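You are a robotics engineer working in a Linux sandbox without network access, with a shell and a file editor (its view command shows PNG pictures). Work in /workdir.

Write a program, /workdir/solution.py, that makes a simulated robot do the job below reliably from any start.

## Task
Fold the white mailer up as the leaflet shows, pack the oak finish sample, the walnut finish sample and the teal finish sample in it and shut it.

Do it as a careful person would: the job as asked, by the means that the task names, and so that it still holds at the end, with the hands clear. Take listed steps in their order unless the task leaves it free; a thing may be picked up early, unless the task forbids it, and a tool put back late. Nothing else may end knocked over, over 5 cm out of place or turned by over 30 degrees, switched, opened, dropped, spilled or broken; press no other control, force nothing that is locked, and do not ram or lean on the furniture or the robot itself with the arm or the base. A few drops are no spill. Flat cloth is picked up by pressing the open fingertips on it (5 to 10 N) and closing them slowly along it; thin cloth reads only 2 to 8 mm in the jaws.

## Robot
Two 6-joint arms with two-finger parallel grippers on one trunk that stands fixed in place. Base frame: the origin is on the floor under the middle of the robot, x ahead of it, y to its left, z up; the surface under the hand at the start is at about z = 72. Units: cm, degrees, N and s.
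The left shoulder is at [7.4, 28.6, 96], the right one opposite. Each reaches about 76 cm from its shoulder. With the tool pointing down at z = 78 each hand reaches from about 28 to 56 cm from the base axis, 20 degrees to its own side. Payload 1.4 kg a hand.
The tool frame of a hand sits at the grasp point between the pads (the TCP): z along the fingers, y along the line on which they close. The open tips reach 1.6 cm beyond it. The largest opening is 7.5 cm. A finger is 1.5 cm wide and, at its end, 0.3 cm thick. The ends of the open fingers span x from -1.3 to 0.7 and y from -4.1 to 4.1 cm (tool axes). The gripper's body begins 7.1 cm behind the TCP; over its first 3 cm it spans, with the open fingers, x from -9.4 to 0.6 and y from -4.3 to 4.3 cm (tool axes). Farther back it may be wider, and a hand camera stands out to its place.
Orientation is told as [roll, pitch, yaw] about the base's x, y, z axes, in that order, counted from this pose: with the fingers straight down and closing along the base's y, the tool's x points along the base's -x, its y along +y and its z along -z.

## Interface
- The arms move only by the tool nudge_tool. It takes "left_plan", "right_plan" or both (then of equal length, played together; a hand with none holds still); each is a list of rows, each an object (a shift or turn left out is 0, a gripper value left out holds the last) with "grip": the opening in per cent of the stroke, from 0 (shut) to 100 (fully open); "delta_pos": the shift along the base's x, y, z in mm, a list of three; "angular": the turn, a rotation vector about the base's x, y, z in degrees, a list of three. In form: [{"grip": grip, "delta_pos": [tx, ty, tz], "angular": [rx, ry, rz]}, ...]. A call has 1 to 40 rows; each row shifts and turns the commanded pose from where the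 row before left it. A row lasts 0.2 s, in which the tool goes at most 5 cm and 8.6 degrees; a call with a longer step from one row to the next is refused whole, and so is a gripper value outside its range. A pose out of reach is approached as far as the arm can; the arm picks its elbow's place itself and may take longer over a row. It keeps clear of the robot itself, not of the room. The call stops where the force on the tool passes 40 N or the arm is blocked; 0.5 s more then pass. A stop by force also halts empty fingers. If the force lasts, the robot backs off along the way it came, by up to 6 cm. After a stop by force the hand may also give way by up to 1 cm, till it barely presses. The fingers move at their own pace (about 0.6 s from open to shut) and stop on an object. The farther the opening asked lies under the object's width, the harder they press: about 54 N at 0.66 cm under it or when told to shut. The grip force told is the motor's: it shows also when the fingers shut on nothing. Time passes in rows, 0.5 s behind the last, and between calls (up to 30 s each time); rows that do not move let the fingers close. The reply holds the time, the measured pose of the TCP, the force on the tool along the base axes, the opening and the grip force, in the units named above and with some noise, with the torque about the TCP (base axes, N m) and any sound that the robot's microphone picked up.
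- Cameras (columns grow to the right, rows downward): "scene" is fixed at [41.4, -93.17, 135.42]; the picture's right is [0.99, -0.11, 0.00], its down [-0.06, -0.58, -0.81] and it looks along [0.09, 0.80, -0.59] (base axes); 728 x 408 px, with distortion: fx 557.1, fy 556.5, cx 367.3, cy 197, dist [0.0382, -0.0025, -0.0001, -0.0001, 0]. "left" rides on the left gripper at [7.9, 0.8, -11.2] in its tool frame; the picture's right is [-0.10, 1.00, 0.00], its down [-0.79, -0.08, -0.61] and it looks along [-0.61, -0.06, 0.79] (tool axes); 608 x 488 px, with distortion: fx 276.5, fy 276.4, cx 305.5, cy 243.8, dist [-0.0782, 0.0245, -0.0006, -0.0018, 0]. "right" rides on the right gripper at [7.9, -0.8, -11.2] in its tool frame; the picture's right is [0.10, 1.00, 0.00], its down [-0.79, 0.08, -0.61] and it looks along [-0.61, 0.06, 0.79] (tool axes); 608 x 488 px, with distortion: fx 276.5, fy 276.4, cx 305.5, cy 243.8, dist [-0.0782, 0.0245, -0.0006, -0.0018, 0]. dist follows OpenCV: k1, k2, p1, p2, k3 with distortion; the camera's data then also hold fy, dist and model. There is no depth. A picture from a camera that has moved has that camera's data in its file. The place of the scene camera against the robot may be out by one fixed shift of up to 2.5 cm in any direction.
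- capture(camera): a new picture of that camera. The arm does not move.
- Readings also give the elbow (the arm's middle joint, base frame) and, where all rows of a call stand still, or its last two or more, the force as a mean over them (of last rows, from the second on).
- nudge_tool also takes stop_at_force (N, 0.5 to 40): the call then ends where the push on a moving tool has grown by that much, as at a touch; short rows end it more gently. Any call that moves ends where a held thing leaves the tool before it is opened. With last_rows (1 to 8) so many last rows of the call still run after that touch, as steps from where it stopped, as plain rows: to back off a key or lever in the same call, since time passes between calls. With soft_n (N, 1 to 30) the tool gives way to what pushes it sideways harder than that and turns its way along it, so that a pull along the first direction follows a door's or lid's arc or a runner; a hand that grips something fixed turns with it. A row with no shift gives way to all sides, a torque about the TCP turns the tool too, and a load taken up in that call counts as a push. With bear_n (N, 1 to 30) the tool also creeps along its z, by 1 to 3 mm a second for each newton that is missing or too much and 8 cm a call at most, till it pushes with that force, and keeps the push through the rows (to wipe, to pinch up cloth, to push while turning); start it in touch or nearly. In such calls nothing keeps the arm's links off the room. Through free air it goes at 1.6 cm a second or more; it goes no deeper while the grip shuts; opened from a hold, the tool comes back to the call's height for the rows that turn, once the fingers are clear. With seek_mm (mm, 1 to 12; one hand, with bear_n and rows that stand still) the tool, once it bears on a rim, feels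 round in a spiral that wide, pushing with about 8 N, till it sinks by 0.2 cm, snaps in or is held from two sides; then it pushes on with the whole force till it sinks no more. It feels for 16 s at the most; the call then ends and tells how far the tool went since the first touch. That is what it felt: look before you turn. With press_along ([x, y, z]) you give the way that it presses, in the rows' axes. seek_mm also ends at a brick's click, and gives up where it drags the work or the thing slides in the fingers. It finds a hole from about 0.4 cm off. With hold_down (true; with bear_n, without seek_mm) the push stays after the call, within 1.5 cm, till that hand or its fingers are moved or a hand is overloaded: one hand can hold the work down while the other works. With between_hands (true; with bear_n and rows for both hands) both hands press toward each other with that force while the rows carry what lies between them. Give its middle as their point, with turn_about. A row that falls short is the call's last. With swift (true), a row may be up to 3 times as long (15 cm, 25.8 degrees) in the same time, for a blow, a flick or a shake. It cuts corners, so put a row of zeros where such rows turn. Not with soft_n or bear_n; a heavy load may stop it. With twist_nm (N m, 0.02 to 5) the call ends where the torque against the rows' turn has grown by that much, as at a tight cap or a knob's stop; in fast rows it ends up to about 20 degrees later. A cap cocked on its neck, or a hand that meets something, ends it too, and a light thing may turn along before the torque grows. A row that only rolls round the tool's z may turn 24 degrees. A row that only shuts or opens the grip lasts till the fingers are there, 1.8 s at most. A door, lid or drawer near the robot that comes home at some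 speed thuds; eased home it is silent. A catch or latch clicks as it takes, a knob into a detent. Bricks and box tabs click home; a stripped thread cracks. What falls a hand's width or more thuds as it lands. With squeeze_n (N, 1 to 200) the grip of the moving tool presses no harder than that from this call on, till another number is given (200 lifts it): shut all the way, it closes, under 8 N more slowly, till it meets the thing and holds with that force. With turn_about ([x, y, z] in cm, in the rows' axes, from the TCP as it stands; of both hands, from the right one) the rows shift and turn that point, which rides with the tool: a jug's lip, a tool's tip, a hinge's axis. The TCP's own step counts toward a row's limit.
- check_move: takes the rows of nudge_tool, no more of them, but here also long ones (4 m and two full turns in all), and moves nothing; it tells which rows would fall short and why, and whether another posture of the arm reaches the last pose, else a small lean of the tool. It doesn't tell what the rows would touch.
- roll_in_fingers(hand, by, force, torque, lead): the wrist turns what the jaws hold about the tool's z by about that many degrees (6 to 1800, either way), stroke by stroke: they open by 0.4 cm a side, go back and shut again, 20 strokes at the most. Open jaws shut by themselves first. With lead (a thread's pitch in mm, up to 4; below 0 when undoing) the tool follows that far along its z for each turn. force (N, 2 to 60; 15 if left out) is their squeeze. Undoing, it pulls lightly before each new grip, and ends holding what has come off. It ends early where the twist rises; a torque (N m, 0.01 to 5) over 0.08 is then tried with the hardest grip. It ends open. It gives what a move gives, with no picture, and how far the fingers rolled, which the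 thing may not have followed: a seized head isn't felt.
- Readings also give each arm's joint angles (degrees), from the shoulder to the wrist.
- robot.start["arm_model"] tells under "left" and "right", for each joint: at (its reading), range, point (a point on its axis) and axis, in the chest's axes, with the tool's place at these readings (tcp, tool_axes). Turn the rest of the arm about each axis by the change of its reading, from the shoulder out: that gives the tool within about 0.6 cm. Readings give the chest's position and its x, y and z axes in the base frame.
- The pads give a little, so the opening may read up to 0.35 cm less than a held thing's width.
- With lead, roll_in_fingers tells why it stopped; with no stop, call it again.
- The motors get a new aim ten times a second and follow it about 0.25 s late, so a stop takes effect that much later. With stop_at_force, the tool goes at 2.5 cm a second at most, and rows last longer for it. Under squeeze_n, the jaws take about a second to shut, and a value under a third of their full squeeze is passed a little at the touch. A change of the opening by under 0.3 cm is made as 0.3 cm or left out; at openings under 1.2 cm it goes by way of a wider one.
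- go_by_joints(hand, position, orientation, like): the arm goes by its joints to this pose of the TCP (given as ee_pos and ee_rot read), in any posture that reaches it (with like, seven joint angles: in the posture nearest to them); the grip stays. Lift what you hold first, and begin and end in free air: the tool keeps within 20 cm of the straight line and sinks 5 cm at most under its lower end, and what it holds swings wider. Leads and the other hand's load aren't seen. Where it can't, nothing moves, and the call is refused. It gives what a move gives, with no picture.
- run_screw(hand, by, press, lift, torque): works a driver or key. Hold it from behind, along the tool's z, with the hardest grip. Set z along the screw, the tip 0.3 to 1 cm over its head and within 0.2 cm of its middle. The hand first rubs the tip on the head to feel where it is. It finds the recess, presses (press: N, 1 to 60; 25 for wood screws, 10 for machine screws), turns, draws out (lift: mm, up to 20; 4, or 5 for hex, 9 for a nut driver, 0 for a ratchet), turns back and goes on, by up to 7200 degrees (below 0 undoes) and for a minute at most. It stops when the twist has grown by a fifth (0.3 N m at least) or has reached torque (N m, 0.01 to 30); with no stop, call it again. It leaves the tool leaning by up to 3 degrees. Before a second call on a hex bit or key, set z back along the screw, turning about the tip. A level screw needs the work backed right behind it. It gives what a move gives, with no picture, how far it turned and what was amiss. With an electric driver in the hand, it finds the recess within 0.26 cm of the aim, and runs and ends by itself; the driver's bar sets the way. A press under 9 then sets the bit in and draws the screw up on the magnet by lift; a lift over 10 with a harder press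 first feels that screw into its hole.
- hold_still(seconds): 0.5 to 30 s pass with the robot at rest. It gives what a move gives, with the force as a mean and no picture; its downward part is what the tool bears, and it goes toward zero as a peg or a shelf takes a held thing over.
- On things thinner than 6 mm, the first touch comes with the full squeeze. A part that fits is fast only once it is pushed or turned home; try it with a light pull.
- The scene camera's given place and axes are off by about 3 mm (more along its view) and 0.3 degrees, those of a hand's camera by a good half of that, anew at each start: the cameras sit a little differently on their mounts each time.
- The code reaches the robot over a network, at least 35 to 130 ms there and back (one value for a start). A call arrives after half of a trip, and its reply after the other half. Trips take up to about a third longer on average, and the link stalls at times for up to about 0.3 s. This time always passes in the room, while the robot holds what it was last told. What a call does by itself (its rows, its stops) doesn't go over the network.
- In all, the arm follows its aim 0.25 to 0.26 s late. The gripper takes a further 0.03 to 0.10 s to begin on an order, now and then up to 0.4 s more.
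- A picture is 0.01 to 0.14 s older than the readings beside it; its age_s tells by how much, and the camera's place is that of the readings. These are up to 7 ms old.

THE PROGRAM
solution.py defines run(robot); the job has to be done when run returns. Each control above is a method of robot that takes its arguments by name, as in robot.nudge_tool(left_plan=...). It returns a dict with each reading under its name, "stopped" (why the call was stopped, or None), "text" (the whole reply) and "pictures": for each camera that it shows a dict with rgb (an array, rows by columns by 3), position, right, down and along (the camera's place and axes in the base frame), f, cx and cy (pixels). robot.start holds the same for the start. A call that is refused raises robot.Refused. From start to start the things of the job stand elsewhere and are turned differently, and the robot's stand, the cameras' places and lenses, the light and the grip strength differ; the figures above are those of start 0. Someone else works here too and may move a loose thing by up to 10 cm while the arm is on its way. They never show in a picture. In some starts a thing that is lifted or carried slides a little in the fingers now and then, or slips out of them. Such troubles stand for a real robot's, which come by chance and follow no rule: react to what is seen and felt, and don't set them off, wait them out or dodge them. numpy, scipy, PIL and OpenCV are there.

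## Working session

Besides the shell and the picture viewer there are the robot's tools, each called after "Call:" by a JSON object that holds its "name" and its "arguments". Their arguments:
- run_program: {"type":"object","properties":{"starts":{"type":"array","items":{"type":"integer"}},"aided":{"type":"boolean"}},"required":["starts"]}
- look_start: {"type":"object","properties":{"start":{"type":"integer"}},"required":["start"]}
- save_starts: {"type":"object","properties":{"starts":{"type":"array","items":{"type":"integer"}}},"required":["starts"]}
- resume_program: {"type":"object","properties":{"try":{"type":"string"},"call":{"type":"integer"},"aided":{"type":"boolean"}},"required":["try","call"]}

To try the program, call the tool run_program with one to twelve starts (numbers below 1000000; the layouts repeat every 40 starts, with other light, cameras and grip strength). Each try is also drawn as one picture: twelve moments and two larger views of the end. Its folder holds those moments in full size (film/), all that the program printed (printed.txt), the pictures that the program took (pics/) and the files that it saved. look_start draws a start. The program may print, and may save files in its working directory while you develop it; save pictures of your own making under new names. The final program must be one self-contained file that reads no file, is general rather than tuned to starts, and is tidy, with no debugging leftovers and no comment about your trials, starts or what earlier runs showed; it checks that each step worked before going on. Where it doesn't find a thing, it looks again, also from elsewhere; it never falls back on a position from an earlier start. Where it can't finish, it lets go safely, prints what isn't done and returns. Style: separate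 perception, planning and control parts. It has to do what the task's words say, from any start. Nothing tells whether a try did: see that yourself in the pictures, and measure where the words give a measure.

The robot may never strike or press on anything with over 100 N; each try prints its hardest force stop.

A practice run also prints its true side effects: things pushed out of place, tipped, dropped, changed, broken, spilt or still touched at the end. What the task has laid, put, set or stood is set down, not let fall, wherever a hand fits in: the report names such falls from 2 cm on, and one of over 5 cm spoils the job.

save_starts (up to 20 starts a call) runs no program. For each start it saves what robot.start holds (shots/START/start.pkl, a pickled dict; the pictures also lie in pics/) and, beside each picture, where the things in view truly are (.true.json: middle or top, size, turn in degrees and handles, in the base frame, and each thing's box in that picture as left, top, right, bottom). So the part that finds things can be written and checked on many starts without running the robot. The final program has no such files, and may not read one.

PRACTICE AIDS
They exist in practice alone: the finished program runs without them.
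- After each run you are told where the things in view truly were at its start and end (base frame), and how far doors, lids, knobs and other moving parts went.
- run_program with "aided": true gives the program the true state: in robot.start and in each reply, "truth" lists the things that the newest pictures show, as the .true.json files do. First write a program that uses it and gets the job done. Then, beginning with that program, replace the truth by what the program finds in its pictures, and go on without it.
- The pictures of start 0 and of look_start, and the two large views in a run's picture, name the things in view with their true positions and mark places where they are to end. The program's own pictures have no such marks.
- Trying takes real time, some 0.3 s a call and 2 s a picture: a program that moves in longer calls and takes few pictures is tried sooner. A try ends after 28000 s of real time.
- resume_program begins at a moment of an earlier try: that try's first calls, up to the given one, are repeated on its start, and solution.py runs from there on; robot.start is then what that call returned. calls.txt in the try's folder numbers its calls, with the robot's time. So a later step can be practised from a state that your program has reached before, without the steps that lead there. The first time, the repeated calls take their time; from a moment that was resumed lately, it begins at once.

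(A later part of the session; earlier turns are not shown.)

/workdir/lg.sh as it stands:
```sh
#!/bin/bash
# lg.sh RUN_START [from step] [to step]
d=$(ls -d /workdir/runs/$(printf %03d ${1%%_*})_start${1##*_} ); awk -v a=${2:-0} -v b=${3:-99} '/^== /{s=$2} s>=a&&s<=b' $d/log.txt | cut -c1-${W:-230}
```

```bash
cd /workdir && W=165 ./lg.sh 94_55 16 17 | head -42; echo ......; W=175 ./lg.sh 94_60 20 21 | head -34; echo .....; W=175 ./lg.sh 94_47 17 17 | head -14
```

```text
== 16 keep_in_place call 251
== 17 pack('oak',) call 251
468#252 pack:1628 L[-6.9 12.1 19.1]l11 o7.5
471#253 close_in:1665 R[3. -37.3 11.5]l25 o7.5
SAMPLES 30 o[-0. 0.1 99.1] w[8.9 1.4 99.1]
472#255 pick:1696 R[2.8 -34.8 4.8]l35 o7.5
474#256 pick:1697 R[2.9 -34.8 3.5]l35e[0.4 -0. 1.4] o7.5
478#257 pick:1698 R[4. -34.4 3.5]l36e[1.5 0.4 1.4]
479#258 pick:1700 R[2.5 -34.6 5.3]l35
480#259 pick:1705 R[2.7 -34.7 7.9]l35 o7.4
482#260 close_in:1665 R[3.1 -37.3 9.8]l25 o7.4
SAMPLES 31 o[3.9 2.1 99.5] w[9.7 3. 99.6]
483#262 close_in:1665 R[7. -35.3 10.2]l25 o7.4
SAMPLES 32 o[-0.4 -0.2 99.4] w[5.4 0.6 99.7] t[14.8 2.1 99.4]
485#264 pick:1696 R[6. -33. 3.5]l34 o7.4
486#265 pick:1697 R[6.4 -32.6 3.4]l36e[0.4 0.3 2.7] o7.4
490#266 pick:1698 R[6.2 -32.1 3.4]l38e[0.3 0.8 2.8]
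492#267 pick:1700 R[5.9 -32.7 3.8]l36
493#268 pick:1705 R[5.9 -32.9 6.4]l35 o7.4
495#269 close_in:1665 R[6.5 -35.4 11.2]l25 o7.4
SAMPLES 33 o[2.4 -0.6 95.1] w[7.6 -0.1 95.] t[14.4 1. 99.3]
496#271 pick:1696 R[8.5 -33.4 4.7]l35 o7.4
498#272 pick:1697 R[8.7 -33.4 3.4]l35e[0.4 0.1 1.3] o7.4
502#273 pick:1698 R[8.8 -33.1 3.5]l36e[0.5 0.4 1.4] o0.1
503#274 pick:1700 R[8.3 -33.3 5.4]l36 o0.1
505#275 pick:1705 R[8.3 -33.4 7.9]l35 o7.4
506#276 close_in:1665 R[8.6 -35.9 9.9]l25 o7.4
SAMPLES 34 o[2.6 1.9 96.1] w[8.3 2.4 96.9] t[14.1 3.3 97.7]
507#278 close_in:1665 R[11.5 -33.9 10.4]l25 o7.4
SAMPLES 35 o[-0.2 -0.3 96.3] w[5.5 0.2 96.8] t[11.2 1.2 97.7]
509#280 pick:1696 R[10.9 -31.9 3.5]l35 o7.4
510#281 pick:1697 R[11.4 -31.6 3.4]l36e[0.7 0.3 2.8] o7.4
514#282 pick:1698 R[11.2 -31.1 3.4]l38e[0.5 0.7 2.8]
516#283 pick:1700 R[10.4 -31.7 3.7]l36e[-0.3 0.2 -0.5]
517#284 pick:1705 R[10.5 -31.9 6.3]l35 o7.5
!! TROUBLE the oak sample could not be picked up
== 17 RECOVER call 284
518#285 withdraw:1054 L[-6.8 12.1 19.3]l11 o7.5
520#286 withdraw:1056 L[-6.9 12. 19.2]l10 o7.5
521#287 let_go:1355 R[10.5 -32. 6.4]l35 o7.5
522#288 let_go:1356 R[10.5 -32. 6.4]l35 o7.5
524#289 let_go:1357 R[10.9 -34.7 12.2]l35 o7.5
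......
== 20 keep_in_place call 342
== 21 pack('teal',) call 342
607#343 pack:1628 L[-7. 12.1 18.9]l10 o7.5
609#344 close_in:1665 R[7.5 -22.4 11.4]l25 o7.5
SAMPLES 45 t[0. -0. -147.4]
610#346 pick:1696 R[9.7 -20.9 4.7]l35 o7.5
612#347 pick:1697 R[9.7 -21. 2.1]l35 o7.5
614#348 pick:1698 R[9.6 -20.9 2.2]l35 o5.1
616#349 pick:1700 R[9.2 -21.1 4.8]l34e[-0.3 -0.1 -0.7] o5.1
617#350 pack:1637 R[-2. -16.8 9.2]l29 o5.1
LOOK 46 left share 0.88 score 108 [40.4 14.1 -0.8] B[-0. 0. 0.1] lid -3/?
618#352 pack:1643 L[-5. 16.9 17.]l16 o7.5
620#353 pack:1643 R[-0.1 -1.2 9.3]l34 o5.1
620#354 pack:1643 R[0.4 -0.9 5.2]l35 o5.1
622#355 pack:1644 R[0.4 -1.1 4.2]l35 o5.1
623#356 pack:1645 R[0.5 -0.9 4.3]l35 o6.8
625#357 pack:1647 R[-2. -16.9 9.1]l29 o7.5
626#358 in_mailer:1653 L[-5. 17. 17.1]l16 o7.5
SAMPLE_AT 47 None
!! TROUBLE the teal sample is not seen in the mailer
== 21 RECOVER call 359
627#360 withdraw:1054 L[-4.9 17. 17.2]l16 o7.5
629#361 withdraw:1056 L[-6.8 12. 19.]l11 o7.5
630#362 let_go:1355 R[-1.9 -17. 9.1]l29 o7.5
631#363 let_go:1356 R[-1.9 -17. 9.1]l29 o7.5
632#364 let_go:1357 R[-4.3 -18. 14.5]l29e[-0.1 -0.1 -0.6] o7.5
634#365 withdraw:1054 R[-4.8 -17.9 16.6]l29 o7.5
635#366 withdraw:1056 R[-7. -12.1 18.9]l10 o7.5
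LOOK 48 left share 0.89 score 112 [40.4 14. -0.8] B[-0. 0.1 0.1] lid -3/? tuck -0/-0
LOOK 49 right share 0.91 score 98 [40.4 14. -0.9] B[-0. 0.1 0.2] lid -2/? tuck -0/-0
640#369 in_mailer:1653 L[-5.1 17. 17.1]l16 o7.5
SAMPLE_AT 50 None
== 20 keep_in_place call 370
== 21 pack('teal',) call 370
.....
== 17 pack('walnut',) call 258
459#259 pack:1628 L[-7. 12. 19.1]l11 o7.5
462#260 close_in:1665 R[6.2 -34.9 11.3]l25 o7.5
SAMPLES 31 t[-8.4 -3.3 111.3] w[-0.1 -0.2 111.4] o[8.3 3. 110.6]
468#262 close_in:1665 R[4.6 -30.5 11.2]l25 o7.5
SAMPLES 32 t[-8.1 -2.9 110.9] w[0.2 0.3 111.3] o[8.6 3.5 111.8]
468#263 close_in:1665 R[4.6 -30.5 11.2]l25e[-2. 4.3 -0.2] o7.5
!! TROUBLE a pose is out of reach
== 17 RECOVER call 263
469#264 withdraw:1054 L[-7.1 11.9 19.1]l10 o7.5
471#265 withdraw:1056 L[-7. 12. 19.1]l10 o7.5
472#266 let_go:1355 R[4.6 -30.6 11.2]l25 o7.5
473#267 let_go:1356 R[4.6 -30.6 11.2]l25 o7.5
474#268 let_go:1357 R[3.7 -28.6 16.7]l25e[-0.1 -0.1 -0.5] o7.5
```

```bash
cd /workdir && wc -l src/* && cat build.py && cat src/f_job.py
```

```text
   89 src/a_geometry.py
  178 src/b_models.py
  317 src/c_perception.py
  243 src/d_control.py
  169 src/e_plan.py
  806 src/f_job.py
   27 src/g_run.py
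 1829 total
"""build.py [final] [cheat] [last=N] [resume=RUN_START:STEP] [x=file]"""
import sys,glob,pickle,base64,zlib
A=dict((a.split('=')+[1])[:2] for a in sys.argv[1:])
s=''.join(open(f).read() for f in sorted(glob.glob('/workdir/src/[a-z]_*.py')))
if 'final' not in A:
    s+=open('/workdir/dev.py').read()
    if 'cheat' in A: s+='CHEAT = True\n'
    if 'last' in A: s+=f"LAST = {A['last']}\n"
    if 'rec' in A: s+=f"MAXREC = {A['rec']}\n"
    if 'x' in A: s+=open('/workdir/'+A['x']+'.py').read()
    if 'resume' in A:
        r,k=A['resume'].split(':');r=r.split('_');d=glob.glob(f'/workdir/runs/{int(r[0]):03d}_start'+(r[1] if len(r)>1 else '*'))[0]
        ck=[c for c in pickle.load(open(d+'/ck.pkl','rb')) if (c['calls']==int(k[1:]) if k[0]=='c' else c['step']==int(k))][0]
        if 'step' in A: ck['step']=int(A['step'])
        s+="RESUME = pickle.loads(zlib.decompress(base64.b64decode(%r)))\nMODEL = RESUME['model']\n"%base64.b64encode(zlib.compress(pickle.dumps(ck)))
        s+='''def _init(self, start):
    self.arms = {s: Arm(MODEL['arm_model'][name], np.array(MODEL['chest position'], float)) for s, name in NAME.items()}
    self.__dict__.update(RESUME['tr'] | dict(arms=self.arms))
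Tracker.__init__ = _init
_hinit = Hands.__init__
def _hands(self, robot, tracker):
    robot.start = dict(robot.start, **RESUME['reply']); _hinit(self, robot, tracker)
Hands.__init__ = _hands
'''
        print('resume',d.split('/')[-1],'call',ck['calls'])
open('/workdir/solution.py','w').write(s);compile(s,'s','exec')
Stage = namedtuple("Stage", "text steps done")


class Job:
    """The steps of the job. Each ends by looking whether it worked, and may be begun anew."""

    def __init__(self, robot):
        self.tracker = Tracker(robot.start)
        self.hands = Hands(robot, self.tracker)
        self.eyes = Eyes(robot, self.tracker, self.hands)
        self.samples = {}
        self.board = []
        self.packed = []
        self.locked = set()
        self.holder = None
        self.origin = None
        self.site = None

    # ---- looking

    def see(self, s, viewpoints=(), frame=None, **options):
        """Looks at the mailer from where the hand is or from each viewpoint, till it is found."""
        for viewpoint in viewpoints or [None]:
            if viewpoint:
                self.hands.move({s: viewpoint}, wait=1, frame=frame)
                self.hands.settle(s)
            fit = self.eyes.look(s, **options)
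            if fit:
                return fit
        raise Trouble("the mailer was not found")

    def folded(self, angles, shift=0.4, turn=2):
        """Notes what the last moves should have done."""
        self.tracker.expect(self.tracker.place, shift, turn)
        self.tracker.angles.update(angles)

    def require(self, name, least, most=180):
        if not least <= self.tracker.angles[name] <= most:
            raise Trouble(f"the {name} stands at {self.tracker.angles[name]:.0f} degrees")

    def withdraw(self):
        """Lets go of everything and takes both hands up and clear."""
        hands = self.hands
        with suppress(Trouble):
            self.put_back()
        for s in sorted(NAME, key=lambda s: s == self.holder):
            with suppress(Trouble):
                if hands.tip(s)[2] < 15 or hands.opening(s) < 3:
                    self.let_go(s)
            for _ in range(3):
                with suppress(Trouble):
                    x, y, z = hands.tip(s)
                    behind = x > -3 and self.tracker.angles["back wall"] > 20 and abs(y) < 18
                    under_tuck = self.tracker.angles["lid"] > 20 and x < -5
                    aside = s * max((15 if under_tuck else 10) - s * y, 0) * Y
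                    here = hands.stance(s)
                    raised = here.shifted(max((27 if behind else 17) - z, 0) * Z)
                    hands.move({s: [here.shifted(aside) if under_tuck else raised,
                                    raised.shifted(min(-5 - x, 0) * X + aside)]})
                    hands.unwind(s, overview(s))
                    hands.settle(s)
                    break

    def recover(self):
        """Finds out anew where the mailer is and how it is folded."""
        self.withdraw()
        loose, others = doubts(self.tracker.angles, self.locked)
        self.folded({}, 1, 4)
        found = [s for s in NAME if self.eyes.look(s, loose, others, shift=15, turn=60)]
        if not found:
            self.see(LEFT, [overview(LEFT).shifted((-3, y, 8)) for y in (0, 12)], loose=loose, others=others, shift=25, turn=180)

    def survey(self):
        """Finds the blank and the samples; the varied views also tell the arms' errors."""
        hands, tracker = self.hands, self.tracker
        tracker.expect(np.r_[apply(hands.tool(LEFT, WORLD), (-13, 8, 0))[:2], 0], 3, 10)
        try:
            self.see(LEFT, shift=26, turn=180)
        except Trouble:
            self.see(LEFT, [tip_at(vec(30, y, 102), tilted(), 7.5) for y in (12, 28, 42)], WORLD, shift=30, turn=180)
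        middle = on_table(np.r_[np.clip(tracker.place[:2], (38, 5), (45, 20)), 0])
        for x, y, z, yaw, to_x, to_y in ((-8, 10, 20, 0, 0, 8), (-6, 13, 14, 10, 0, 42),
                                         (-2, 14, 19, -65, 0, 15), (-9, 11, 21, -10, -15, 0)):
            hands.move({s: tip_at(vec(x, s * y, z), tilted(s * yaw, to_x, s * to_y), 7.5) for s in NAME},
                       wait=1, frame=middle)
            for s in NAME:
                hands.settle(s)
                self.eyes.look(s)
        self.find_samples(SAMPLES)
        self.board = list(self.samples.values())

    def find_samples(self, names):
        """Looks over the table's right part till these samples are found."""
        plane, missing = pose(p=(42, -18, TABLE + BOARD + SAMPLE[2])), set(names)
        for x, y, yaw in ((33, -20, 0), (33, -10, 0), (33, -30, 0), (27, -22, 0), (40, -28, 40), (38, -14, -25)):
            self.hands.move({RIGHT: tip_at(vec(x, y, 95), tilted(yaw), 7.5)}, wait=1, frame=WORLD)
            self.hands.settle(RIGHT)
            for name, place in self.eyes.samples(RIGHT, plane, 32).items():
                self.samples[name] = place + (*plane[:2, 3], 0)
                missing.discard(name)
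            if not missing:
                return
        raise Trouble(f"the {' and the '.join(sorted(missing))} sample was not found")

    # ---- the flat blank

    def turn_blank(self):
        """Slides the blank so that its front wall faces the right arm and its lid the left."""
        if self.tracker.angles["back wall"] > 30:
            return
        slack = 0
        for tolerance in (7, 7, 7, 7, 8, 10, 12, 12):
            place = self.tracker.place
            end = plan_stroke(place, vec(41, 11, 80), self.board)
            if abs(wrap(place[2] - 80)) < tolerance and np.linalg.norm(end[:2] - place[:2]) < 2.2:
                return
            end[2] += np.clip(end[2] - place[2], -slack, slack)
            self.stroke(place, end)
            slack = min(0.4 * abs(wrap(end[2] - self.tracker.place[2])), 7)
        raise Trouble("the blank does not follow the fingers")

    def stroke(self, start, end):
        """Drags the blank with a fingertip of each hand."""
        hands, load = self.hands, 9
        offset = np.clip(vec(41, 14) - start[:2], -4, 4) * (abs(end[2] - start[2]) < 1)
        spots = {s: [np.r_[place[:2] + offset, TABLE + CARD]
                     + rot(Z, place[2] - (start[2] + end[2]) / 2) @ Y * s * (10.5 - 0.4 * np.linalg.norm(offset))
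                     for place in np.linspace(start, end, 9)] for s in NAME}
        paths = {s: [tip_at(spot, tilted(0, 0, s * 12)) for spot in spots[s]] for s in NAME}
        pulls = {s: [load * (0.4 * unit(way) - Z) for way in np.gradient(spots[s], axis=0) + 1e-6] for s in NAME}
        hands.move({s: [paths[s][0].shifted(z * Z) for z in (8, 1.5)] for s in NAME}, frame=WORLD)
        hands.move({s: [paths[s][0], paths[s][0].pressing(-load * Z)] for s in NAME}, step=0.8, frame=WORLD)
        hands.move({s: [target.pressing(pull) for target, pull in zip(paths[s], pulls[s])] for s in NAME},
                   step=2, wait=1, frame=WORLD)
        for _ in range(3):
            lags = {s: (spots[s][-1] - hands.tip(s, WORLD)) * (1, 1, 0) for s in NAME}
            if max(map(np.linalg.norm, lags.values())) < 0.5:
                break
            hands.move({s: hands.target[s].shifted(0.5 * lags[s]).pressing(hands.target[s].force + lags[s].clip(-1.5, 1.5) * 1.6)
                        for s in NAME}, step=1, wait=1, frame=WORLD)
        hands.move({s: [paths[s][-1].pressing(-load * Z), paths[s][-1].shifted(1.5 * Z)] for s in NAME},
                   step=2.5, frame=WORLD)
        self.tracker.expect(end, 1.5, 5)
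        self.see_blank()

    def see_blank(self):
        middle = on_table(np.r_[np.clip(self.tracker.place[:2], (36, 5), (45, 20)), 0])
        self.hands.move({s: overview(s) for s in NAME}, wait=1, frame=middle)
        if not [s for s in NAME if self.eyes.look(s)]:
            self.see(LEFT, [overview(LEFT).shifted((-3, y, 8)) for y in (0, 12)], middle, shift=25, turn=180)

    # ---- front and back wall

    def stand_back_wall(self):
        """The back wall is held down while the rest of the blank is turned over it; tipped
        back, the blank is left with its back wall standing and its front wall raised a little."""
        hands, arc = self.hands, Arc(vec(5.65, -3.5, 0.15), -X, Z)
        standing = self.tracker.angles["back wall"]
        if standing > 30 and self.tracker.angles["front wall"] > 8:
            return

        def left(point, lean):
            return tip_at(point, leaning(lean, ramp(lean, (15, 50), (-4, 5)), -90))

        def right(point, lean):
            return tip_at(point, leaning(lean, 170, 90))

        def under(a, deeper=0):
            point = arc.point(a, ramp(a, (5, 30, 80, 120), (16.3, 15.7, 11.6, 10.3)) - deeper, 0.4)
            return right(np.maximum(point, (-99, -99, 0.9)), ramp(a, (5, 60, 100, 140), (42, 50, 45, 40)))

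        def inside(a):
            point = arc.point(a, ramp(a, (0, 50, 90), (4.65, 11, 13)), -0.15) * (1, 0, 1)
            return left(point, ramp(a, (0, 40, 90), (22, 25, 50)))

        hold, ahead = left(vec(10.3, 0, 0.45), 55), right(vec(-14, -3.5, 14), 10)
        if standing > 30:
            tipping = [left(back_wall_arc(0).point(a, 4.65, -0.3), ramp(a, (0, 70), (55, 0)))
                       for a in np.linspace(standing, 0, 7)]
            hands.move({LEFT: [tipping[0].shifted((-8, 4, 14)), tipping[0].shifted((-2, 0, 1))], RIGHT: ahead})
            hands.move({LEFT: tipping + [hold.pressing(-12 * Z)]}, step=0.8)
            self.folded({"base": standing, "back wall": 0}, 1, 2)
            self.eyes.look(RIGHT, {"base": 5})
            hands.move({RIGHT: [under(a) for a in (40, 54, 68)]}, step=2.5)
        else:
            hands.move({LEFT: hold.shifted(8 * Z), RIGHT: ahead})
            hands.press(LEFT, hold, 12)
            self.lift_edge(ahead)
            hands.move({RIGHT: [right(vec(-15, -3.5, 3), 35), right(vec(-13.5, -3.5, 0.7), 42),
                                right(vec(-10.7, -3.5, 0.9), 42)]}, step=2.5)
            hands.move({RIGHT: [under(a) for a in range(8, 80, 7)]}, step=2.5)
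            hands.swing(RIGHT, arc, 76, 134, under, (3, 5), 12, step=2.5)
            hands.dwell(6)
            hands.move({RIGHT: [under(a) for a in range(124, 66, -7)]}, step=2.5)
        hands.move({LEFT: [hold, left(vec(10.5, 0, 4), 55), inside(90)]}, step=2)
        angles = range(75, 0, -7)
        hands.move({LEFT: [inside(a) for a in angles], RIGHT: [under(max(a - 9, 0), 1.2) for a in angles]}, step=1.5)
        hold = left(vec(1, 0, 0.35), 22)
        hands.move({LEFT: [hold, hold.pressing(-18 * Z)]}, step=0.7)
        self.holder = LEFT
        self.tracker.expect(self.tracker.place + 0.7 * hands.frame[:3, 0], 0.6, 2)
        self.folded({"base": 0, "back wall": 62, "front wall": 12})

    def lift_edge(self, viewpoint):
        """Pushes a pad against the blank's front edge and takes the edge up by friction, till it stays up."""
        hands, place, length, top = self.hands, self.tracker.place, 17.78, 42
        hold = hands.aimed(LEFT)
        for force, load, lean, y in ((7.5, 4, 9, -3.5), (8.5, 3, 13, -2.5), (6.5, 5, 7, -4.5), (9, 4, 11, -3),
                                     (7.5, 2, 15, -4), (8, 5, 9, -3.5), (6, 3, 11, -2.5), (None,) * 4):
            if self.tracker.angles["base"] > 6:
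                return
            if force is None or np.linalg.norm(self.tracker.place[:2] - place[:2]) > 2:
                raise Trouble("the blank's edge does not come up")
            arc = Arc(vec(5.65, y, 0), -X, Z)

            def pad(a, radius=length):
                return tip_at(arc.point(a, radius), tilted(-103, -lean, 5), 7.5, -X)

            beside = pad(0, length + 0.9)
            hands.move({RIGHT: [beside.shifted(4 * Z), beside.shifted(1.3 * Z)]})
            hands.move({RIGHT: beside.shifted(-0.5 * Z)}, step=0.7)
            hands.move({RIGHT: pad(0).pressing(force * X - load * Z), LEFT: hold.pressing(hold.force - 0.2 * force * X)},
                       step=1)
            hands.move({RIGHT: [pad(a).pressing(arc.normal(a) - force * arc.along(a)) for a in np.arange(6.4, top + 1, 4.5)]},
                       step=1.5)
            hands.move({RIGHT: pad(top).pressing(3 * arc.along(top)), LEFT: hold}, step=1.5)
            self.folded({}, 0.3, 1.5)
            self.see(RIGHT, [viewpoint.opened(7.5)], loose={"base": 7}, others=[{"base": 12}])

    def fold_front_wall(self):
        hands, arc, low = self.hands, front_wall_arc(-3.5), leaning(42, 170, 90)

        def push(a):
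            attitude = leaning(ramp(a, (30, 60, 110, 140), (42, 30, 32, 38)), 170, 90)
            return tip_at(arc.point(a, ramp(a, (30, 140), (5, 4.7)), 0.4), attitude)

        if self.tracker.angles["front wall"] >= 74:
            return
        if self.holder:
            self.eyes.look(RIGHT, {"back wall": 5, "front wall": 4})
        else:
            hold = tip_at(vec(1, 0, 0.35), leaning(22, -4, -90))
            hands.move({LEFT: [tip_at(vec(-6, 6, 17), tilted(-70, 0, 10)), hold.shifted((-3, 0, 11))],
                        RIGHT: tip_at(vec(-17, -5, 12), tilted(-60, -15, 0))})
            hands.move({LEFT: [hold.shifted((-1.5, 0, 5)), hold.shifted(1.5 * Z)]})
            hands.move({LEFT: [hold, hold.pressing(-18 * Z)]}, step=0.7)
            self.holder = LEFT
            hands.move({RIGHT: [tip_at(vec(x, -3.5, z), low) for x, z in ((-15, 3), (-13.5, 0.3), (-11.5, 0.3))]}, step=2.5)
        hands.move({RIGHT: tip_at(vec(-10.2, -3.5, 0.8), low).pressing(X)}, step=1.5)
        peak = hands.swing(RIGHT, arc, 20, 148, push, (5.5, 8.5), 16)
        hands.dwell(15)
        hands.move({RIGHT: [push(a) for a in range(140, 69, -10)]
< truncated lines 288-552 >
...e(self):
        """The right hand takes the mailer to where both arms reach it well, and holds it there."""
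        hands = self.hands
        if not self.holder:
            self.hold_side_wall(RIGHT, palm(RIGHT, 0, 7.6))
        grip = hands.aimed(RIGHT).pressing(0)
        low = np.vstack([footprint(self.tracker.angles), block((-6, 6), [-12], [0])])
        edges, grips = outline(self.tracker.angles), [self.grips(name) for name in SAMPLES if name not in self.packed]

        def room_at(xy):
            points = apply(on_table((*xy, 0)), edges)
            return min([room(low, [(*xy, 0)], self.board)]
                       + [hand_room(best_grip(ways, points), points) - 0.9 for ways in grips if ways])

        self.site = site = best_site(vec(41.5, 7), room_at)
        if not self.stands_at(site):
            self.carry(RIGHT, grip, np.r_[site, 0])
            hands.move({RIGHT: grip.pressing(-12 * Z)}, step=0.8, turn=3, wait=1)
            self.folded({}, 1, 3)
            self.see(LEFT, [overview(LEFT)], loose={"lid": 2, "left wing": 3})
            self.require_place(site)

    def keep_in_place(self):
        """Takes the open mailer back to its place if it has been moved."""
        if not self.stands_at(self.site) and self.tracker.angles["right wing"] < 30:
            self.move_to_middle()
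            self.ready_to_pack()

    # ---- lid flaps

    def fold_wing(self, s):
        wing = f"{NAME[s]} wing"
        for _ in range(3):
            if self.tracker.angles[wing] < 82:
                self.swing_wing(s)
                self.folded({wing: 90})
                self.see(s, [overview(s)], loose={"lid": 3, wing: 10})
        self.require(wing, 82)

    def swing_wing(self, s):
        hands, arc = self.hands, Arc(vec(5.3, s * 8.75, 12.4), s * Y, -X)

        def push(a, behind=0.5):
            point = arc.point(a, ramp(a, (0, 25, 110, 150), (4, 4.7, 4.6, 4.2)), behind)
            return tip_at(point, level_hand(s, ramp(a, (0, 45, 90, 170), (15, 35, 30, 60))))

        angle = self.tracker.angles[f"{NAME[s]} wing"]
        start = push(angle, 2.7)
        hands.move({s: [start.shifted((-6, s * 7.5, 1)), start.shifted((0, s * 4.5, 0)), start]})
        hands.swing(s, arc, angle, 172, push, (2.3, 4), 22, behind=0.5, step=1.2)
        hands.dwell(8)
        hands.move({s: [push(a, 1) for a in (155, 125, 100, 75)] + [push(70).shifted((-2, s * 5, 2))]}, step=2.5)

    def hold_for_shutting(self):
        self.hold_side_wall(LEFT, tip_at(vec(-1.7, 9.4, 5.2), tilted(0, -54, 0)))

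    def fold_tuck(self):
        """The flap's spring is what keeps the lid shut, so it is creased no more than it has to be."""
        for attempt in range(3):
            if self.tracker.angles["tuck"] < 52:
                self.swing_tuck(105 + 8 * attempt)
                self.folded({"tuck": 63})
                self.see(RIGHT, [[tip_at(vec(-5, -14, 19), tilted(20, -15, -35), 4), overview(RIGHT)]],
                         loose={"lid": 3, "tuck": 10})
        self.require("tuck", 52)

    def swing_tuck(self, peak):
        """The jaws turn the tuck flap square; the upper finger then pushes it on."""
        hands, arc = self.hands, Arc(vec(5.65, -3.5, 17.65), Z, -X)

        def fork(a):
            c, s = cos_sin(ramp(a, (0, 50), (56, 42)))
            z = s * Y - c * arc.along(a)
            x = -c * Y - s * arc.along(a)
            return np.c_[x, np.cross(z, x), z]

        def grip(a, opening=0):
            return tip_at(arc.point(a, 3.9), fork(a), opening)

        def push(a, opening=2.4):
            return tip_at(arc.point(a, 4.1, 0.15) + 0.6 * X, fork(78), opening, Z)

        start = self.tracker.angles["tuck"]
        hands.move({RIGHT: [tip_at(vec(0, -18, 22), fork(10), 4), grip(start, 4).drawn_back(7), grip(start, 4)]}, step=2.5)
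        hands.move({RIGHT: grip(start)}, wait=4, squeeze_n=20)
        hands.move({RIGHT: [grip(a) for a in np.linspace(start, 80, 9)]}, turn=5, wait=2)
        hands.move({RIGHT: [push(82, 0.8).pressing(3 * arc.normal(82)), push(84).pressing(5 * arc.normal(84))]},
                   step=0.6, wait=1, squeeze_n=200)
        angle, force = 82, 5.5
        for _ in range(12):
            goal = min(angle + 12, peak)
            hands.move({RIGHT: push(goal).pressing(force * arc.normal((angle + goal) / 2))}, step=0.8, wait=1)
            finger = apply(hands.tool(RIGHT), apply(inverse(push(goal).pose), push(goal).point))
            reached, radius = arc.polar(finger - 0.6 * X)
            if reached >= peak - 3 or (force >= 11 or reached > peak - 10) and reached < angle + 2:
                break
            angle, force = reached, np.clip(force + 2 * np.radians(goal - reached) * radius, 0, 11)
        hands.move({RIGHT: [push(a) for a in (95, 80, 65)] + [push(65).drawn_back(6)]}, step=1.5)

    # ---- samples

    def grips(self, name, height=BOARD):
        return sample_grips(self.tracker.arms[RIGHT], self.tracker.error(RIGHT), self.samples[name], height)

    def grip(self, name, height=BOARD):
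        return best_grip(self.grips(name, height), apply(self.hands.frame, outline(self.tracker.angles)))

    def packing_order(self):
        """A sample that has to be drawn nearer waits till those in its way are gone."""
        with suppress(Trouble, KeyError):
            return sorted(SAMPLES, key=lambda name: np.linalg.norm(self.grip(name).draw).round())
        return SAMPLES

    def pack(self, name):
        hands = self.hands
        hands.move({LEFT: overview(LEFT)})
        for height in (BOARD, 0, BOARD, 0):
            if self.pick(name, height):
                break
        else:
            raise Trouble(f"the {name} sample could not be picked up")
        level = CARD + len(self.packed) * SAMPLE[2]
        down = tip_at(vec(0.6, -1, level + 0.65), tilted(0, -35, 0))
        over = down.shifted((8.9 - level) * Z - 0.8 * X)
        hands.move({RIGHT: BESIDE})
        self.folded({}, 0.2, 1)
        self.see(LEFT, loose={"lid": 2})
        for paths in ({LEFT: PACKING_VIEW}, {RIGHT: over}, {RIGHT: down.shifted(1.2 * Z)}):
            if hands.opening(RIGHT) < 4:
                raise Trouble(f"the {name} sample slipped out of the fingers")
            hands.move(paths)
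        hands.move({RIGHT: down.pressing(-2 * Z)}, step=0.7, wait=1)
        hands.move({RIGHT: down.opened(6.8)}, wait=3)
        self.origin = None
        hands.move({RIGHT: [over.opened(6.8), BESIDE.opened(7.5)]})
        if not self.in_mailer(name):
            raise Trouble(f"the {name} sample is not seen in the mailer")

    def in_mailer(self, name):
        """Looks whether a sample lies on top of those already packed."""
        self.hands.move({LEFT: PACKING_VIEW}, wait=1)
        top = vec(0.6, -1, CARD + (len(self.packed) + 1) * SAMPLE[2])
        if self.eyes.sample_at(LEFT, self.hands.frame @ pose(p=top)) == name:
            self.packed.append(name)
        return name in self.packed

    def close_in(self, name, height):
        """Looks at a sample from close by, and draws it nearer if need be. Returns the frame of the grip."""
        hands = self.hands
        for _ in range(6):
            x, y, _ = self.samples[name]
            grip = self.grip(name, height)
            hands.move({RIGHT: tip_at(vec(-2.5, 0, 10), tilted(0, -25, 0), 7.5)}, wait=1,
                       frame=pose(p=grip.draw * -0.5) @ grip.site)
            hands.settle(RIGHT)
            place = self.eyes.samples(RIGHT, pose(p=(x, y, TABLE + height + SAMPLE[2])), 16).get(name)
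            if place is None:
                self.find_samples([name])
                continue
            self.samples[name] = place + (x, y, 0)
            seen = self.grip(name, height)
            if seen.draw.any():
                self.draw_nearer(name, seen.draw, height)
            elif abs(seen.site - grip.site)[:2].max() < 2.5 and seen.site[:3, 0] @ grip.site[:3, 0] > 0.9:
                return seen.site
        raise Trouble(f"the {name} sample could not be brought within reach")

    def draw_nearer(self, name, shift, height):
        """Reaches over a sample with both fingertips and slides it toward the shoulder."""
        hands, distance = self.hands, np.linalg.norm(shift)
        site = on_table((*self.samples[name][:2], np.degrees(np.arctan2(-shift[1], -shift[0]))))

        def tips(x, z):
            return tip_at(vec(x, 0, height + z), tilted(0, -32, 0), 5)

        hands.move({RIGHT: [tips(2, 9), tips(5, 3.5)]}, frame=site)
        hands.move({RIGHT: [tips(5, 0.9), tips(3.7 - distance, 0.8)]}, step=1, wait=1, frame=site)
        hands.move({RIGHT: [tips(5 - distance, 1), tips(4 - distance, 8)]}, step=2.5, frame=site)
        self.samples[name] = self.samples[name] + shift

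    def pick(self, name, height):
        """Takes a sample that lies `height` over the table by its long sides."""
        hands, site, shut = self.hands, self.close_in(name, height), SAMPLE_GRIP.opened(0)
        hands.move({RIGHT: SAMPLE_GRIP.shifted(2.5 * Z)}, frame=site)
        hands.move({RIGHT: SAMPLE_GRIP}, step=0.6, wait=1, frame=site)
        hands.move({RIGHT: shut}, wait=4, frame=site, squeeze_n=40)
        self.origin = hands.target[RIGHT]
        hands.move({RIGHT: shut.shifted(3.5 * Z)}, step=1.5, wait=1, frame=site)
        if abs(hands.opening(RIGHT) - SAMPLE[1]) < 0.6:
            return True
        if hands.opening(RIGHT) > 1:
            hands.move({RIGHT: [shut] + [SAMPLE_GRIP] * 4}, step=1, frame=site)
        hands.move({RIGHT: SAMPLE_GRIP.shifted(6 * Z)}, frame=site)
        return False

    def put_back(self):
        """Sets a sample that is still in the jaws down where it was taken from."""
        hands, origin, self.origin = self.hands, self.origin, None
        if origin and abs(hands.opening(RIGHT) - SAMPLE[1]) < 0.6:
            here = hands.stance(RIGHT, WORLD)
            raised = here.shifted(max(TABLE + 9.5 - hands.tip(RIGHT, WORLD)[2], 0) * Z)
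            hands.move({RIGHT: [raised, origin.shifted(7 * Z), origin.shifted(1.5 * Z)]}, frame=WORLD)
            hands.move({RIGHT: origin}, step=0.6, wait=1, frame=WORLD)
            hands.move({RIGHT: [origin.opened(7.4)] * 4 + [origin.opened(7.4).shifted(6 * Z)]}, frame=WORLD)

    def ready_to_pack(self):
        self.let_go(RIGHT)
        self.hands.move({RIGHT: BESIDE.shifted(2.5 * Z).opened(7.5)})

    # ---- shutting

    def shut_lid(self):
        hands = self.hands
        if self.holder:
            self.let_go(LEFT)
        hands.move({s: overview(s) for s in NAME}, wait=1)
        self.folded({}, 0.3, 1.5)
        self.see(RIGHT, loose={"lid": 3, "tuck": 3})
        lid, tuck = (self.tracker.angles[name] for name in ("lid", "tuck"))
        above = astride(lid, tuck) if lid < 62 else on_lid(lid, 0)
        hands.move({LEFT: [above.shifted((-6, 8, 4)), above.shifted(3.5 * Z)], RIGHT: overview(RIGHT).shifted((-2, -10, 0))})
        hands.move({LEFT: above.shifted(1.2 * Z)}, step=1.5)
        if lid < 62:
            self.pinch_fold(lid, tuck)
            lid = self.tuck_in(lid)
        hands.move({LEFT: [on_lid(a, 3.5) for a in np.linspace(lid, 90, 5)]}, step=1, wait=1)
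        for force in (8, 14):
            hands.move({LEFT: on_lid(90, force)}, step=0.7, wait=2)
        hands.dwell(15)
        hands.move({LEFT: [on_lid(90, 0), on_lid(90, 0).shifted(8 * Z)]}, step=2)
        hands.move({s: overview(s) for s in NAME}, wait=1)
        self.folded({"lid": 90, "tuck": 90}, 1, 4)
        self.see(RIGHT, loose={"lid": 3}, others=AJAR)
        if not self.is_shut():
            raise Trouble("the lid does not stay shut")

    def is_shut(self):
        return self.tracker.angles["lid"] >= 85 and any(self.eyes.covered(s) for s in (RIGHT, LEFT))

    def pinch_fold(self, lid, rest):
        """One fingertip bends the tuck flap back while the other closes in on the lid."""
        hands, force = self.hands, 4.5

        def bending(fold, push):
            target = astride(lid, fold)
            return target.pressing(push * unit(LID.centre - target.point))

        hands.move({LEFT: [bending(*stage) for stage in np.linspace((rest, 1.5), (TUCKED, force), 7)]}, step=0.8, wait=1)
        for _ in range(2):
            lag = (hands.tip(LEFT) - apply(hands.aimed(LEFT).pose, TIP)) @ unit(hands.aimed(LEFT).point - LID.centre)
            force = np.clip(force + 2.5 * lag, 2, 9)
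            hands.move({LEFT: bending(TUCKED, force)}, step=0.8, wait=1)

    def tuck_in(self, start):
        """Takes the pinched fold down till the flap is behind the front wall, and lets the flap
        go while the lid is still held. Returns the lid's angle."""
        def carried(a):
            force = ramp(a, (10, 20, 30, 42), (0, 1.5, 1.5, 0)) * LID.normal(a) - ramp(a, (32, 55), (5.5, 2.5)) * LID.along(a)
            return astride(a, TUCKED + ramp(a, (15, 45), (0, 7))).pressing(force).opened(4.5 if a < 36 else 4.1)

        if self.hands.swing(LEFT, LID, start, 67, carried, (2, 6), 9, behind=-1.85, step=1) < 62:
            raise Trouble("the lid does not come down")
        self.hands.move({LEFT: [on_lid(68, 3, 20, 4.9), on_lid(70, 3)]}, step=1, turn=6)
        self.folded({"lid": 70, "tuck": 100})
        return 70

    def stages(self):
        """What is to be done, by which steps, and how to tell that it is done after all.
        Each stage can begin anew with both hands free."""
        def least(*names):
            return min(self.tracker.angles[name] for name in names)

        yield Stage("find the mailer and the samples", [self.survey], lambda: False)
        yield Stage("fold the front and the back wall",
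                    [self.turn_blank, self.stand_back_wall, self.fold_front_wall, self.fold_back_wall],
                    lambda: least("front wall", "back wall") >= 74)
        yield Stage("lock the right wall", [self.hold_front_wall, partial(self.fold_ears, RIGHT), self.square_walls,
                                            partial(self.lock_wall, RIGHT)], lambda: RIGHT in self.locked)
        yield Stage("lock the left wall", [self.move_to_middle, partial(self.fold_ears, LEFT),
                                           partial(self.clear_wing, LEFT), partial(self.lock_wall, LEFT)],
                    lambda: LEFT in self.locked)
        yield Stage("fold the left wing", [self.move_to_middle, partial(self.fold_wing, LEFT), self.ready_to_pack],
                    lambda: least("left wing") >= 82)
        for name in self.packing_order():
            yield Stage(f"pack the {name} sample", [self.keep_in_place, partial(self.pack, name)],
                        partial(self.in_mailer, name))
        yield Stage("fold the right wing and the tuck flap",
                    [self.keep_in_place, self.hold_for_shutting, partial(self.fold_wing, RIGHT), self.fold_tuck],
                    lambda: least("right wing") >= 82 and least("tuck") >= 52)
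        yield Stage("shut the lid", [self.shut_lid], self.is_shut)
```

```bash
cd /workdir && cat src/g_run.py src/d_control.py
```

```text
def attempt(job, stage):
    """Works at a stage till it is done; returns what stood in the way if it can't be."""
    for setbacks in range(ATTEMPTS):
        try:
            if setbacks:
                job.recover()
            if not (setbacks and stage.done()):
                for step in stage.steps:
                    step()
            return None
        except Trouble as error:
            trouble = error
    return trouble


def run(robot):
    job = Job(robot)
    stages = job.stages()
    for stage in stages:
        trouble = attempt(job, stage)
        if trouble:
            job.withdraw()
            print(f"Stopped, as {trouble}. Not done: {', '.join(left.text for left in (stage, *stages))}.")
            return
    print("The mailer is folded, packed and shut.")
# ---------------------------------------------------------------- control

DOWN = np.diag([-1.0, 1, -1])


def tilted(yaw=0, to_x=0, to_y=0):
    """Fingers down and turned by `yaw`; the wrist then leans toward +x and +y."""
    return turned(vec(-to_y, to_x, 0)) @ rot(Z, yaw) @ DOWN


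def leaning(angle, way, yaw):
    """The wrist leans by `angle` toward the compass direction `way`, from which `yaw` counts."""
    c, s = cos_sin(way)
    return tilted(way + yaw, angle * c, angle * s)


class Target(namedtuple("Target", "pose opening force point")):
    """Where a tool should truly be, how far open, and with what force it presses on `point`."""

    def moved(self, T):
        return Target(T @ self.pose, self.opening, T[:3, :3] @ self.force, apply(T, self.point))

    def shifted(self, shift):
        return self.moved(pose(p=shift))

    def drawn_back(self, distance):
        return self.shifted(-distance * self.pose[:3, 2])

    def pressing(self, force):
        return self._replace(force=force + np.zeros(3))

    def opened(self, opening):
        return self._replace(opening=opening)


def spot_at(spot, point, attitude, opening=0):
    """Target that puts a spot of the tool at `point`."""
    return Target(pose(attitude, point - attitude @ spot), opening, np.zeros(3), np.array(point, float))


def tip_at(point, attitude, opening=0, finger=(0, 0, 0)):
    """Target that puts the fingertips at `point`, or the one that lies toward `finger`."""
    return spot_at(TIP + np.sign(attitude[:, 1] @ finger) * opening / 2 * Y, point, attitude, opening)


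class Hands:
    """Moves the tools to true poses, given in the mailer's frame unless another is named."""

    def __init__(self, robot, tracker):
        self.robot, self.tracker, self.reply = robot, tracker, robot.start
        self.command = {s: self.read_pose(s) for s in NAME}
        self.grip = {s: self.opening(s) for s in NAME}
        self.target = {s: self.stance(s, WORLD) for s in NAME}
        self.clicks = 0

    @property
    def frame(self):
        return on_table(self.tracker.place)

    def read_pose(self, s):
        turn = Rotation.from_euler("xyz", self.reply[f"{NAME[s]}_ee_rot"], degrees=True)
        return pose(turn.as_matrix() @ DOWN, self.reply[f"{NAME[s]}_ee_pos"])

    def read_joints(self, s):
        return np.array(self.reply[f"{NAME[s]}_joint angles"], float)[Arm.JOINTS]

    def opening(self, s):
        return self.reply[f"{NAME[s]}_opening"]

    def flex(self, s):
        """How far the load bends each joint behind its motor."""
        arm, joints = self.tracker.arms[s], self.read_joints(s)
        return -arm.FLEX * arm.STIFFNESS * np.radians(arm.solve(self.command[s], joints) - joints)

    def tool(self, s, frame=None):
        """Where the tool truly is."""
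        arm, joints = self.tracker.arms[s], self.read_joints(s)
        true = arm.true_tool(joints + arm.sag(joints) + self.flex(s), self.tracker.error(s))
        return inverse(self.frame if frame is None else frame) @ true

    def tip(self, s, frame=None):
        return apply(self.tool(s, frame), TIP)

    def stance(self, s, frame=None):
        """A target at which the tool stays where it is, without a load."""
        tool = self.tool(s, frame)
        return Target(tool, self.grip[s], np.zeros(3), tool[:3, 3])

    def aimed(self, s):
        """The tool's last target."""
        return self.target[s].moved(inverse(self.frame))

    def move(self, paths, step=3.5, turn=8, wait=0, frame=None, **options):
        """Plays a target or a list of them for each hand, at most `step` cm and `turn` degrees a row."""
        frame = self.frame if frame is None else frame
        paths = {s: [target.moved(frame) for target in (path if isinstance(path, list) else [path])]
                 for s, path in paths.items()}
        self.target.update({s: path[-1] for s, path in paths.items()})
        for _ in range(3):
            if self.play(self.rows(paths, step, turn, wait), options):
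                return
            paths = {s: [target] for s, target in self.target.items()}
        raise Trouble("a move was cut short again and again")

    def rows(self, paths, step, turn, wait):
        rows, joints = {s: [] for s in paths}, {s: self.read_joints(s) for s in paths}
        for i in range(max(map(len, paths.values()))):
            legs = {}
            for s, path in paths.items():
                goal, opening, force, point = path[min(i, len(path) - 1)]
                command, joints[s] = self.tracker.arms[s].aim(goal, force, point, joints[s], self.tracker.error(s))
                legs[s] = (command[:3, 3] - self.command[s][:3, 3],
                           turn_vector(command[:3, :3] @ self.command[s][:3, :3].T), self.grip[s], opening)
                self.command[s], self.grip[s] = command, opening
            count = int(np.ceil(max(max(np.linalg.norm(shift) / step, np.linalg.norm(spin) / turn, 1)
                                    for shift, spin, _, _ in legs.values())))
            for s, (shift, spin, before, after) in legs.items():
                notches = max(1, min(count, int(abs(after - before) / 0.4)))
                grips = before + (after - before) * np.ceil(np.arange(1, count + 1) * notches / count) / notches
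                rows[s] += [{"delta_pos": (shift * 10 / count).tolist(), "angular": (spin / count).tolist(),
                             "grip": float(np.clip(grip / 0.075, 0, 100))} for grip in grips]
        return {s: plan + [{"delta_pos": [0, 0, 0]}] * wait for s, plan in rows.items()}

    def play(self, rows, options):
        """Returns False if the call ended only because something left the jaws."""
        for first in range(0, max(map(len, rows.values())), 40):
            plans = {f"{NAME[s]}_plan": plan[first:first + 40] for s, plan in rows.items()}
            self.reply = self.robot.nudge_tool(**plans, **options)
            text, stopped = self.reply["text"], self.reply["stopped"]
            self.clicks += text.count("click")
            if stopped or "short by" in text:
                for s in NAME if stopped else rows:
                    self.command[s] = self.read_pose(s)
                if "left the tool" in text:
                    return False
                raise Trouble(stopped or "a pose was out of reach")
        return True

    def settle(self, s):
        """At rest in free air a tool reads its command, but for friction; a stop leaves the command uncertain."""
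        read, command = self.read_pose(s), self.command[s]
        shift, turn = (read - command)[:3, 3], turn_vector(read[:3, :3] @ command[:3, :3].T)
        self.command[s] = pose(turned(turn - 0.7 * np.clip(turn, -0.7, 0.7)) @ command[:3, :3],
                               command[:3, 3] + shift - 0.7 * np.clip(shift, -0.3, 0.3))

    def dwell(self, seconds):
        self.reply = self.robot.hold_still(seconds=seconds)

    def unwind(self, s, target):
        """Goes to a target by the joints' own way, which never crosses the end of a range."""
        arm, error = self.tracker.arms[s], self.tracker.error(s)
        goal = target.moved(self.frame)
        end = arm.aim(goal.pose, goal.force, goal.point, arm.zero, error)[1]
        tools = [arm.true_tool(joints, error) for joints in np.linspace(self.read_joints(s), end, 6)[1:-1]]
        self.move({s: [Target(T, goal.opening, goal.force, T[:3, 3]) for T in tools] + [goal]}, frame=WORLD, wait=1)

    def press(self, s, target, force):
        """Comes down gently on a spot and bears on it."""
        self.move({s: [target.shifted(6 * Z), target.shifted(1.5 * Z)]})
        self.move({s: [target, target.pressing(-force * Z)]}, step=0.7)

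    def swing(self, s, arc, start, end, target_at, forces, stride, behind=0.4, step=1.5):
        """Pushes a flap round its crease, with a force between `forces` that follows how far
        the fingertip has got. Returns the angle reached."""
        angle, force, outward = start, forces[0], 0
        for _ in range(16):
            goal = min(angle + stride, end)
            target = target_at(goal).shifted(outward * arc.along(goal))
            self.move({s: target.pressing(target.force + force * arc.normal((angle + goal) / 2))}, step=step)
            reached, radius = arc.polar(self.tip(s), behind)
            stalled = force >= forces[1] and reached < angle + 2
            force = np.clip(force + 1.2 * np.radians(goal - reached) * radius, 0, forces[1])
            outward = np.clip(outward + 0.6 * (arc.polar(apply(target_at(reached).pose, TIP))[1] - radius), -1.5, 1.5)
            angle = reached
            if angle >= end - 3 or stalled:
                break
        return angle


class Eyes:
    """Takes pictures with the hand cameras and keeps the tracker up to date."""

    def __init__(self, robot, tracker, hands):
        self.robot, self.tracker, self.hands = robot, tracker, hands

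    def picture(self, s):
        """A view without the hands in it, the arm's joints and the camera's pose."""
        view = View(self.robot.capture(camera=NAME[s])["pictures"][NAME[s]])
        joints = self.tracker.joints_of(s, view, self.hands.read_joints(s)) + self.hands.flex(s)
        camera = self.tracker.camera(s, joints, self.tracker.error(s))
        for hand in NAME:
            tool = self.hands.tool(hand, camera)
            for shape in hand_shapes(self.hands.opening(hand)):
                view.hide(apply(tool, shape))
        return view, joints, camera

    def look(self, s, loose=None, others=(), shift=12, turn=30):
        """Finds the mailer near where it is thought to be, else within `shift` and `turn`.
        `loose` gives the spreads of the creases to be measured; one with a wide spread may stand
        anywhere. `others` are sets of angles that it may have in place of those expected."""
        tracker, loose = self.tracker, loose or {}
        view, joints, camera = self.picture(s)

        def better(best, place, angles, margin):
            fit = tracker.fit(s, view, joints, place, angles, loose)
            return fit if fit and (not best or merit(fit.support) > merit(best.support) + 5 + margin * abs(best.score)) else best

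        best, guesses = None, [{**tracker.angles, **other} for other in ({}, *others)]
        for angles in guesses:
            best = better(best, tracker.place, angles, 0)
        covariance = tracker.covariance.copy()
        if not best or best.share() < 0.72:
            tracker.expect(tracker.place, shift, turn)
            for angles in guesses:
                for place in tracker.search(view, camera, angles, shift, turn)[:3]:
                    best = better(best, place, angles, 0.15)
        for name in [name for name in loose if loose[name] >= 8 and best]:
            angle = tracker.scan(view, best.base, best.angles, name, range(-45 * name.endswith("ear"), 97, 3))
            if abs(angle - best.angles[name]) > 4:
                best = better(best, best.state[:3], {**best.angles, name: angle}, 0.12)
        tracker.covariance = covariance
        if not best or best.share() < 0.6 or best.score < 25:
            return None
        tracker.accept(best)
        return best

    def samples(self, s, plane, span):
        """The samples whose tops lie in a plane of the robot's frame."""
        view, _, camera = self.picture(s)
        return find_samples(view, inverse(camera) @ plane, span)

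    def covered(self, s):
        """Whether the mailer's top is closed up to the front wall."""
        view, _, camera = self.picture(s)
        top = block(np.linspace(-4.6, 2, 12), np.linspace(-7.6, 7.6, 20), [6.8])
        return evenly_light(view, apply(inverse(camera) @ self.hands.frame, top))

    def sample_at(self, s, top):
        """Which sample has its top face at this pose of the robot's frame, if any."""
        view, _, camera = self.picture(s)
        return sample_at(view, inverse(camera) @ top)
```

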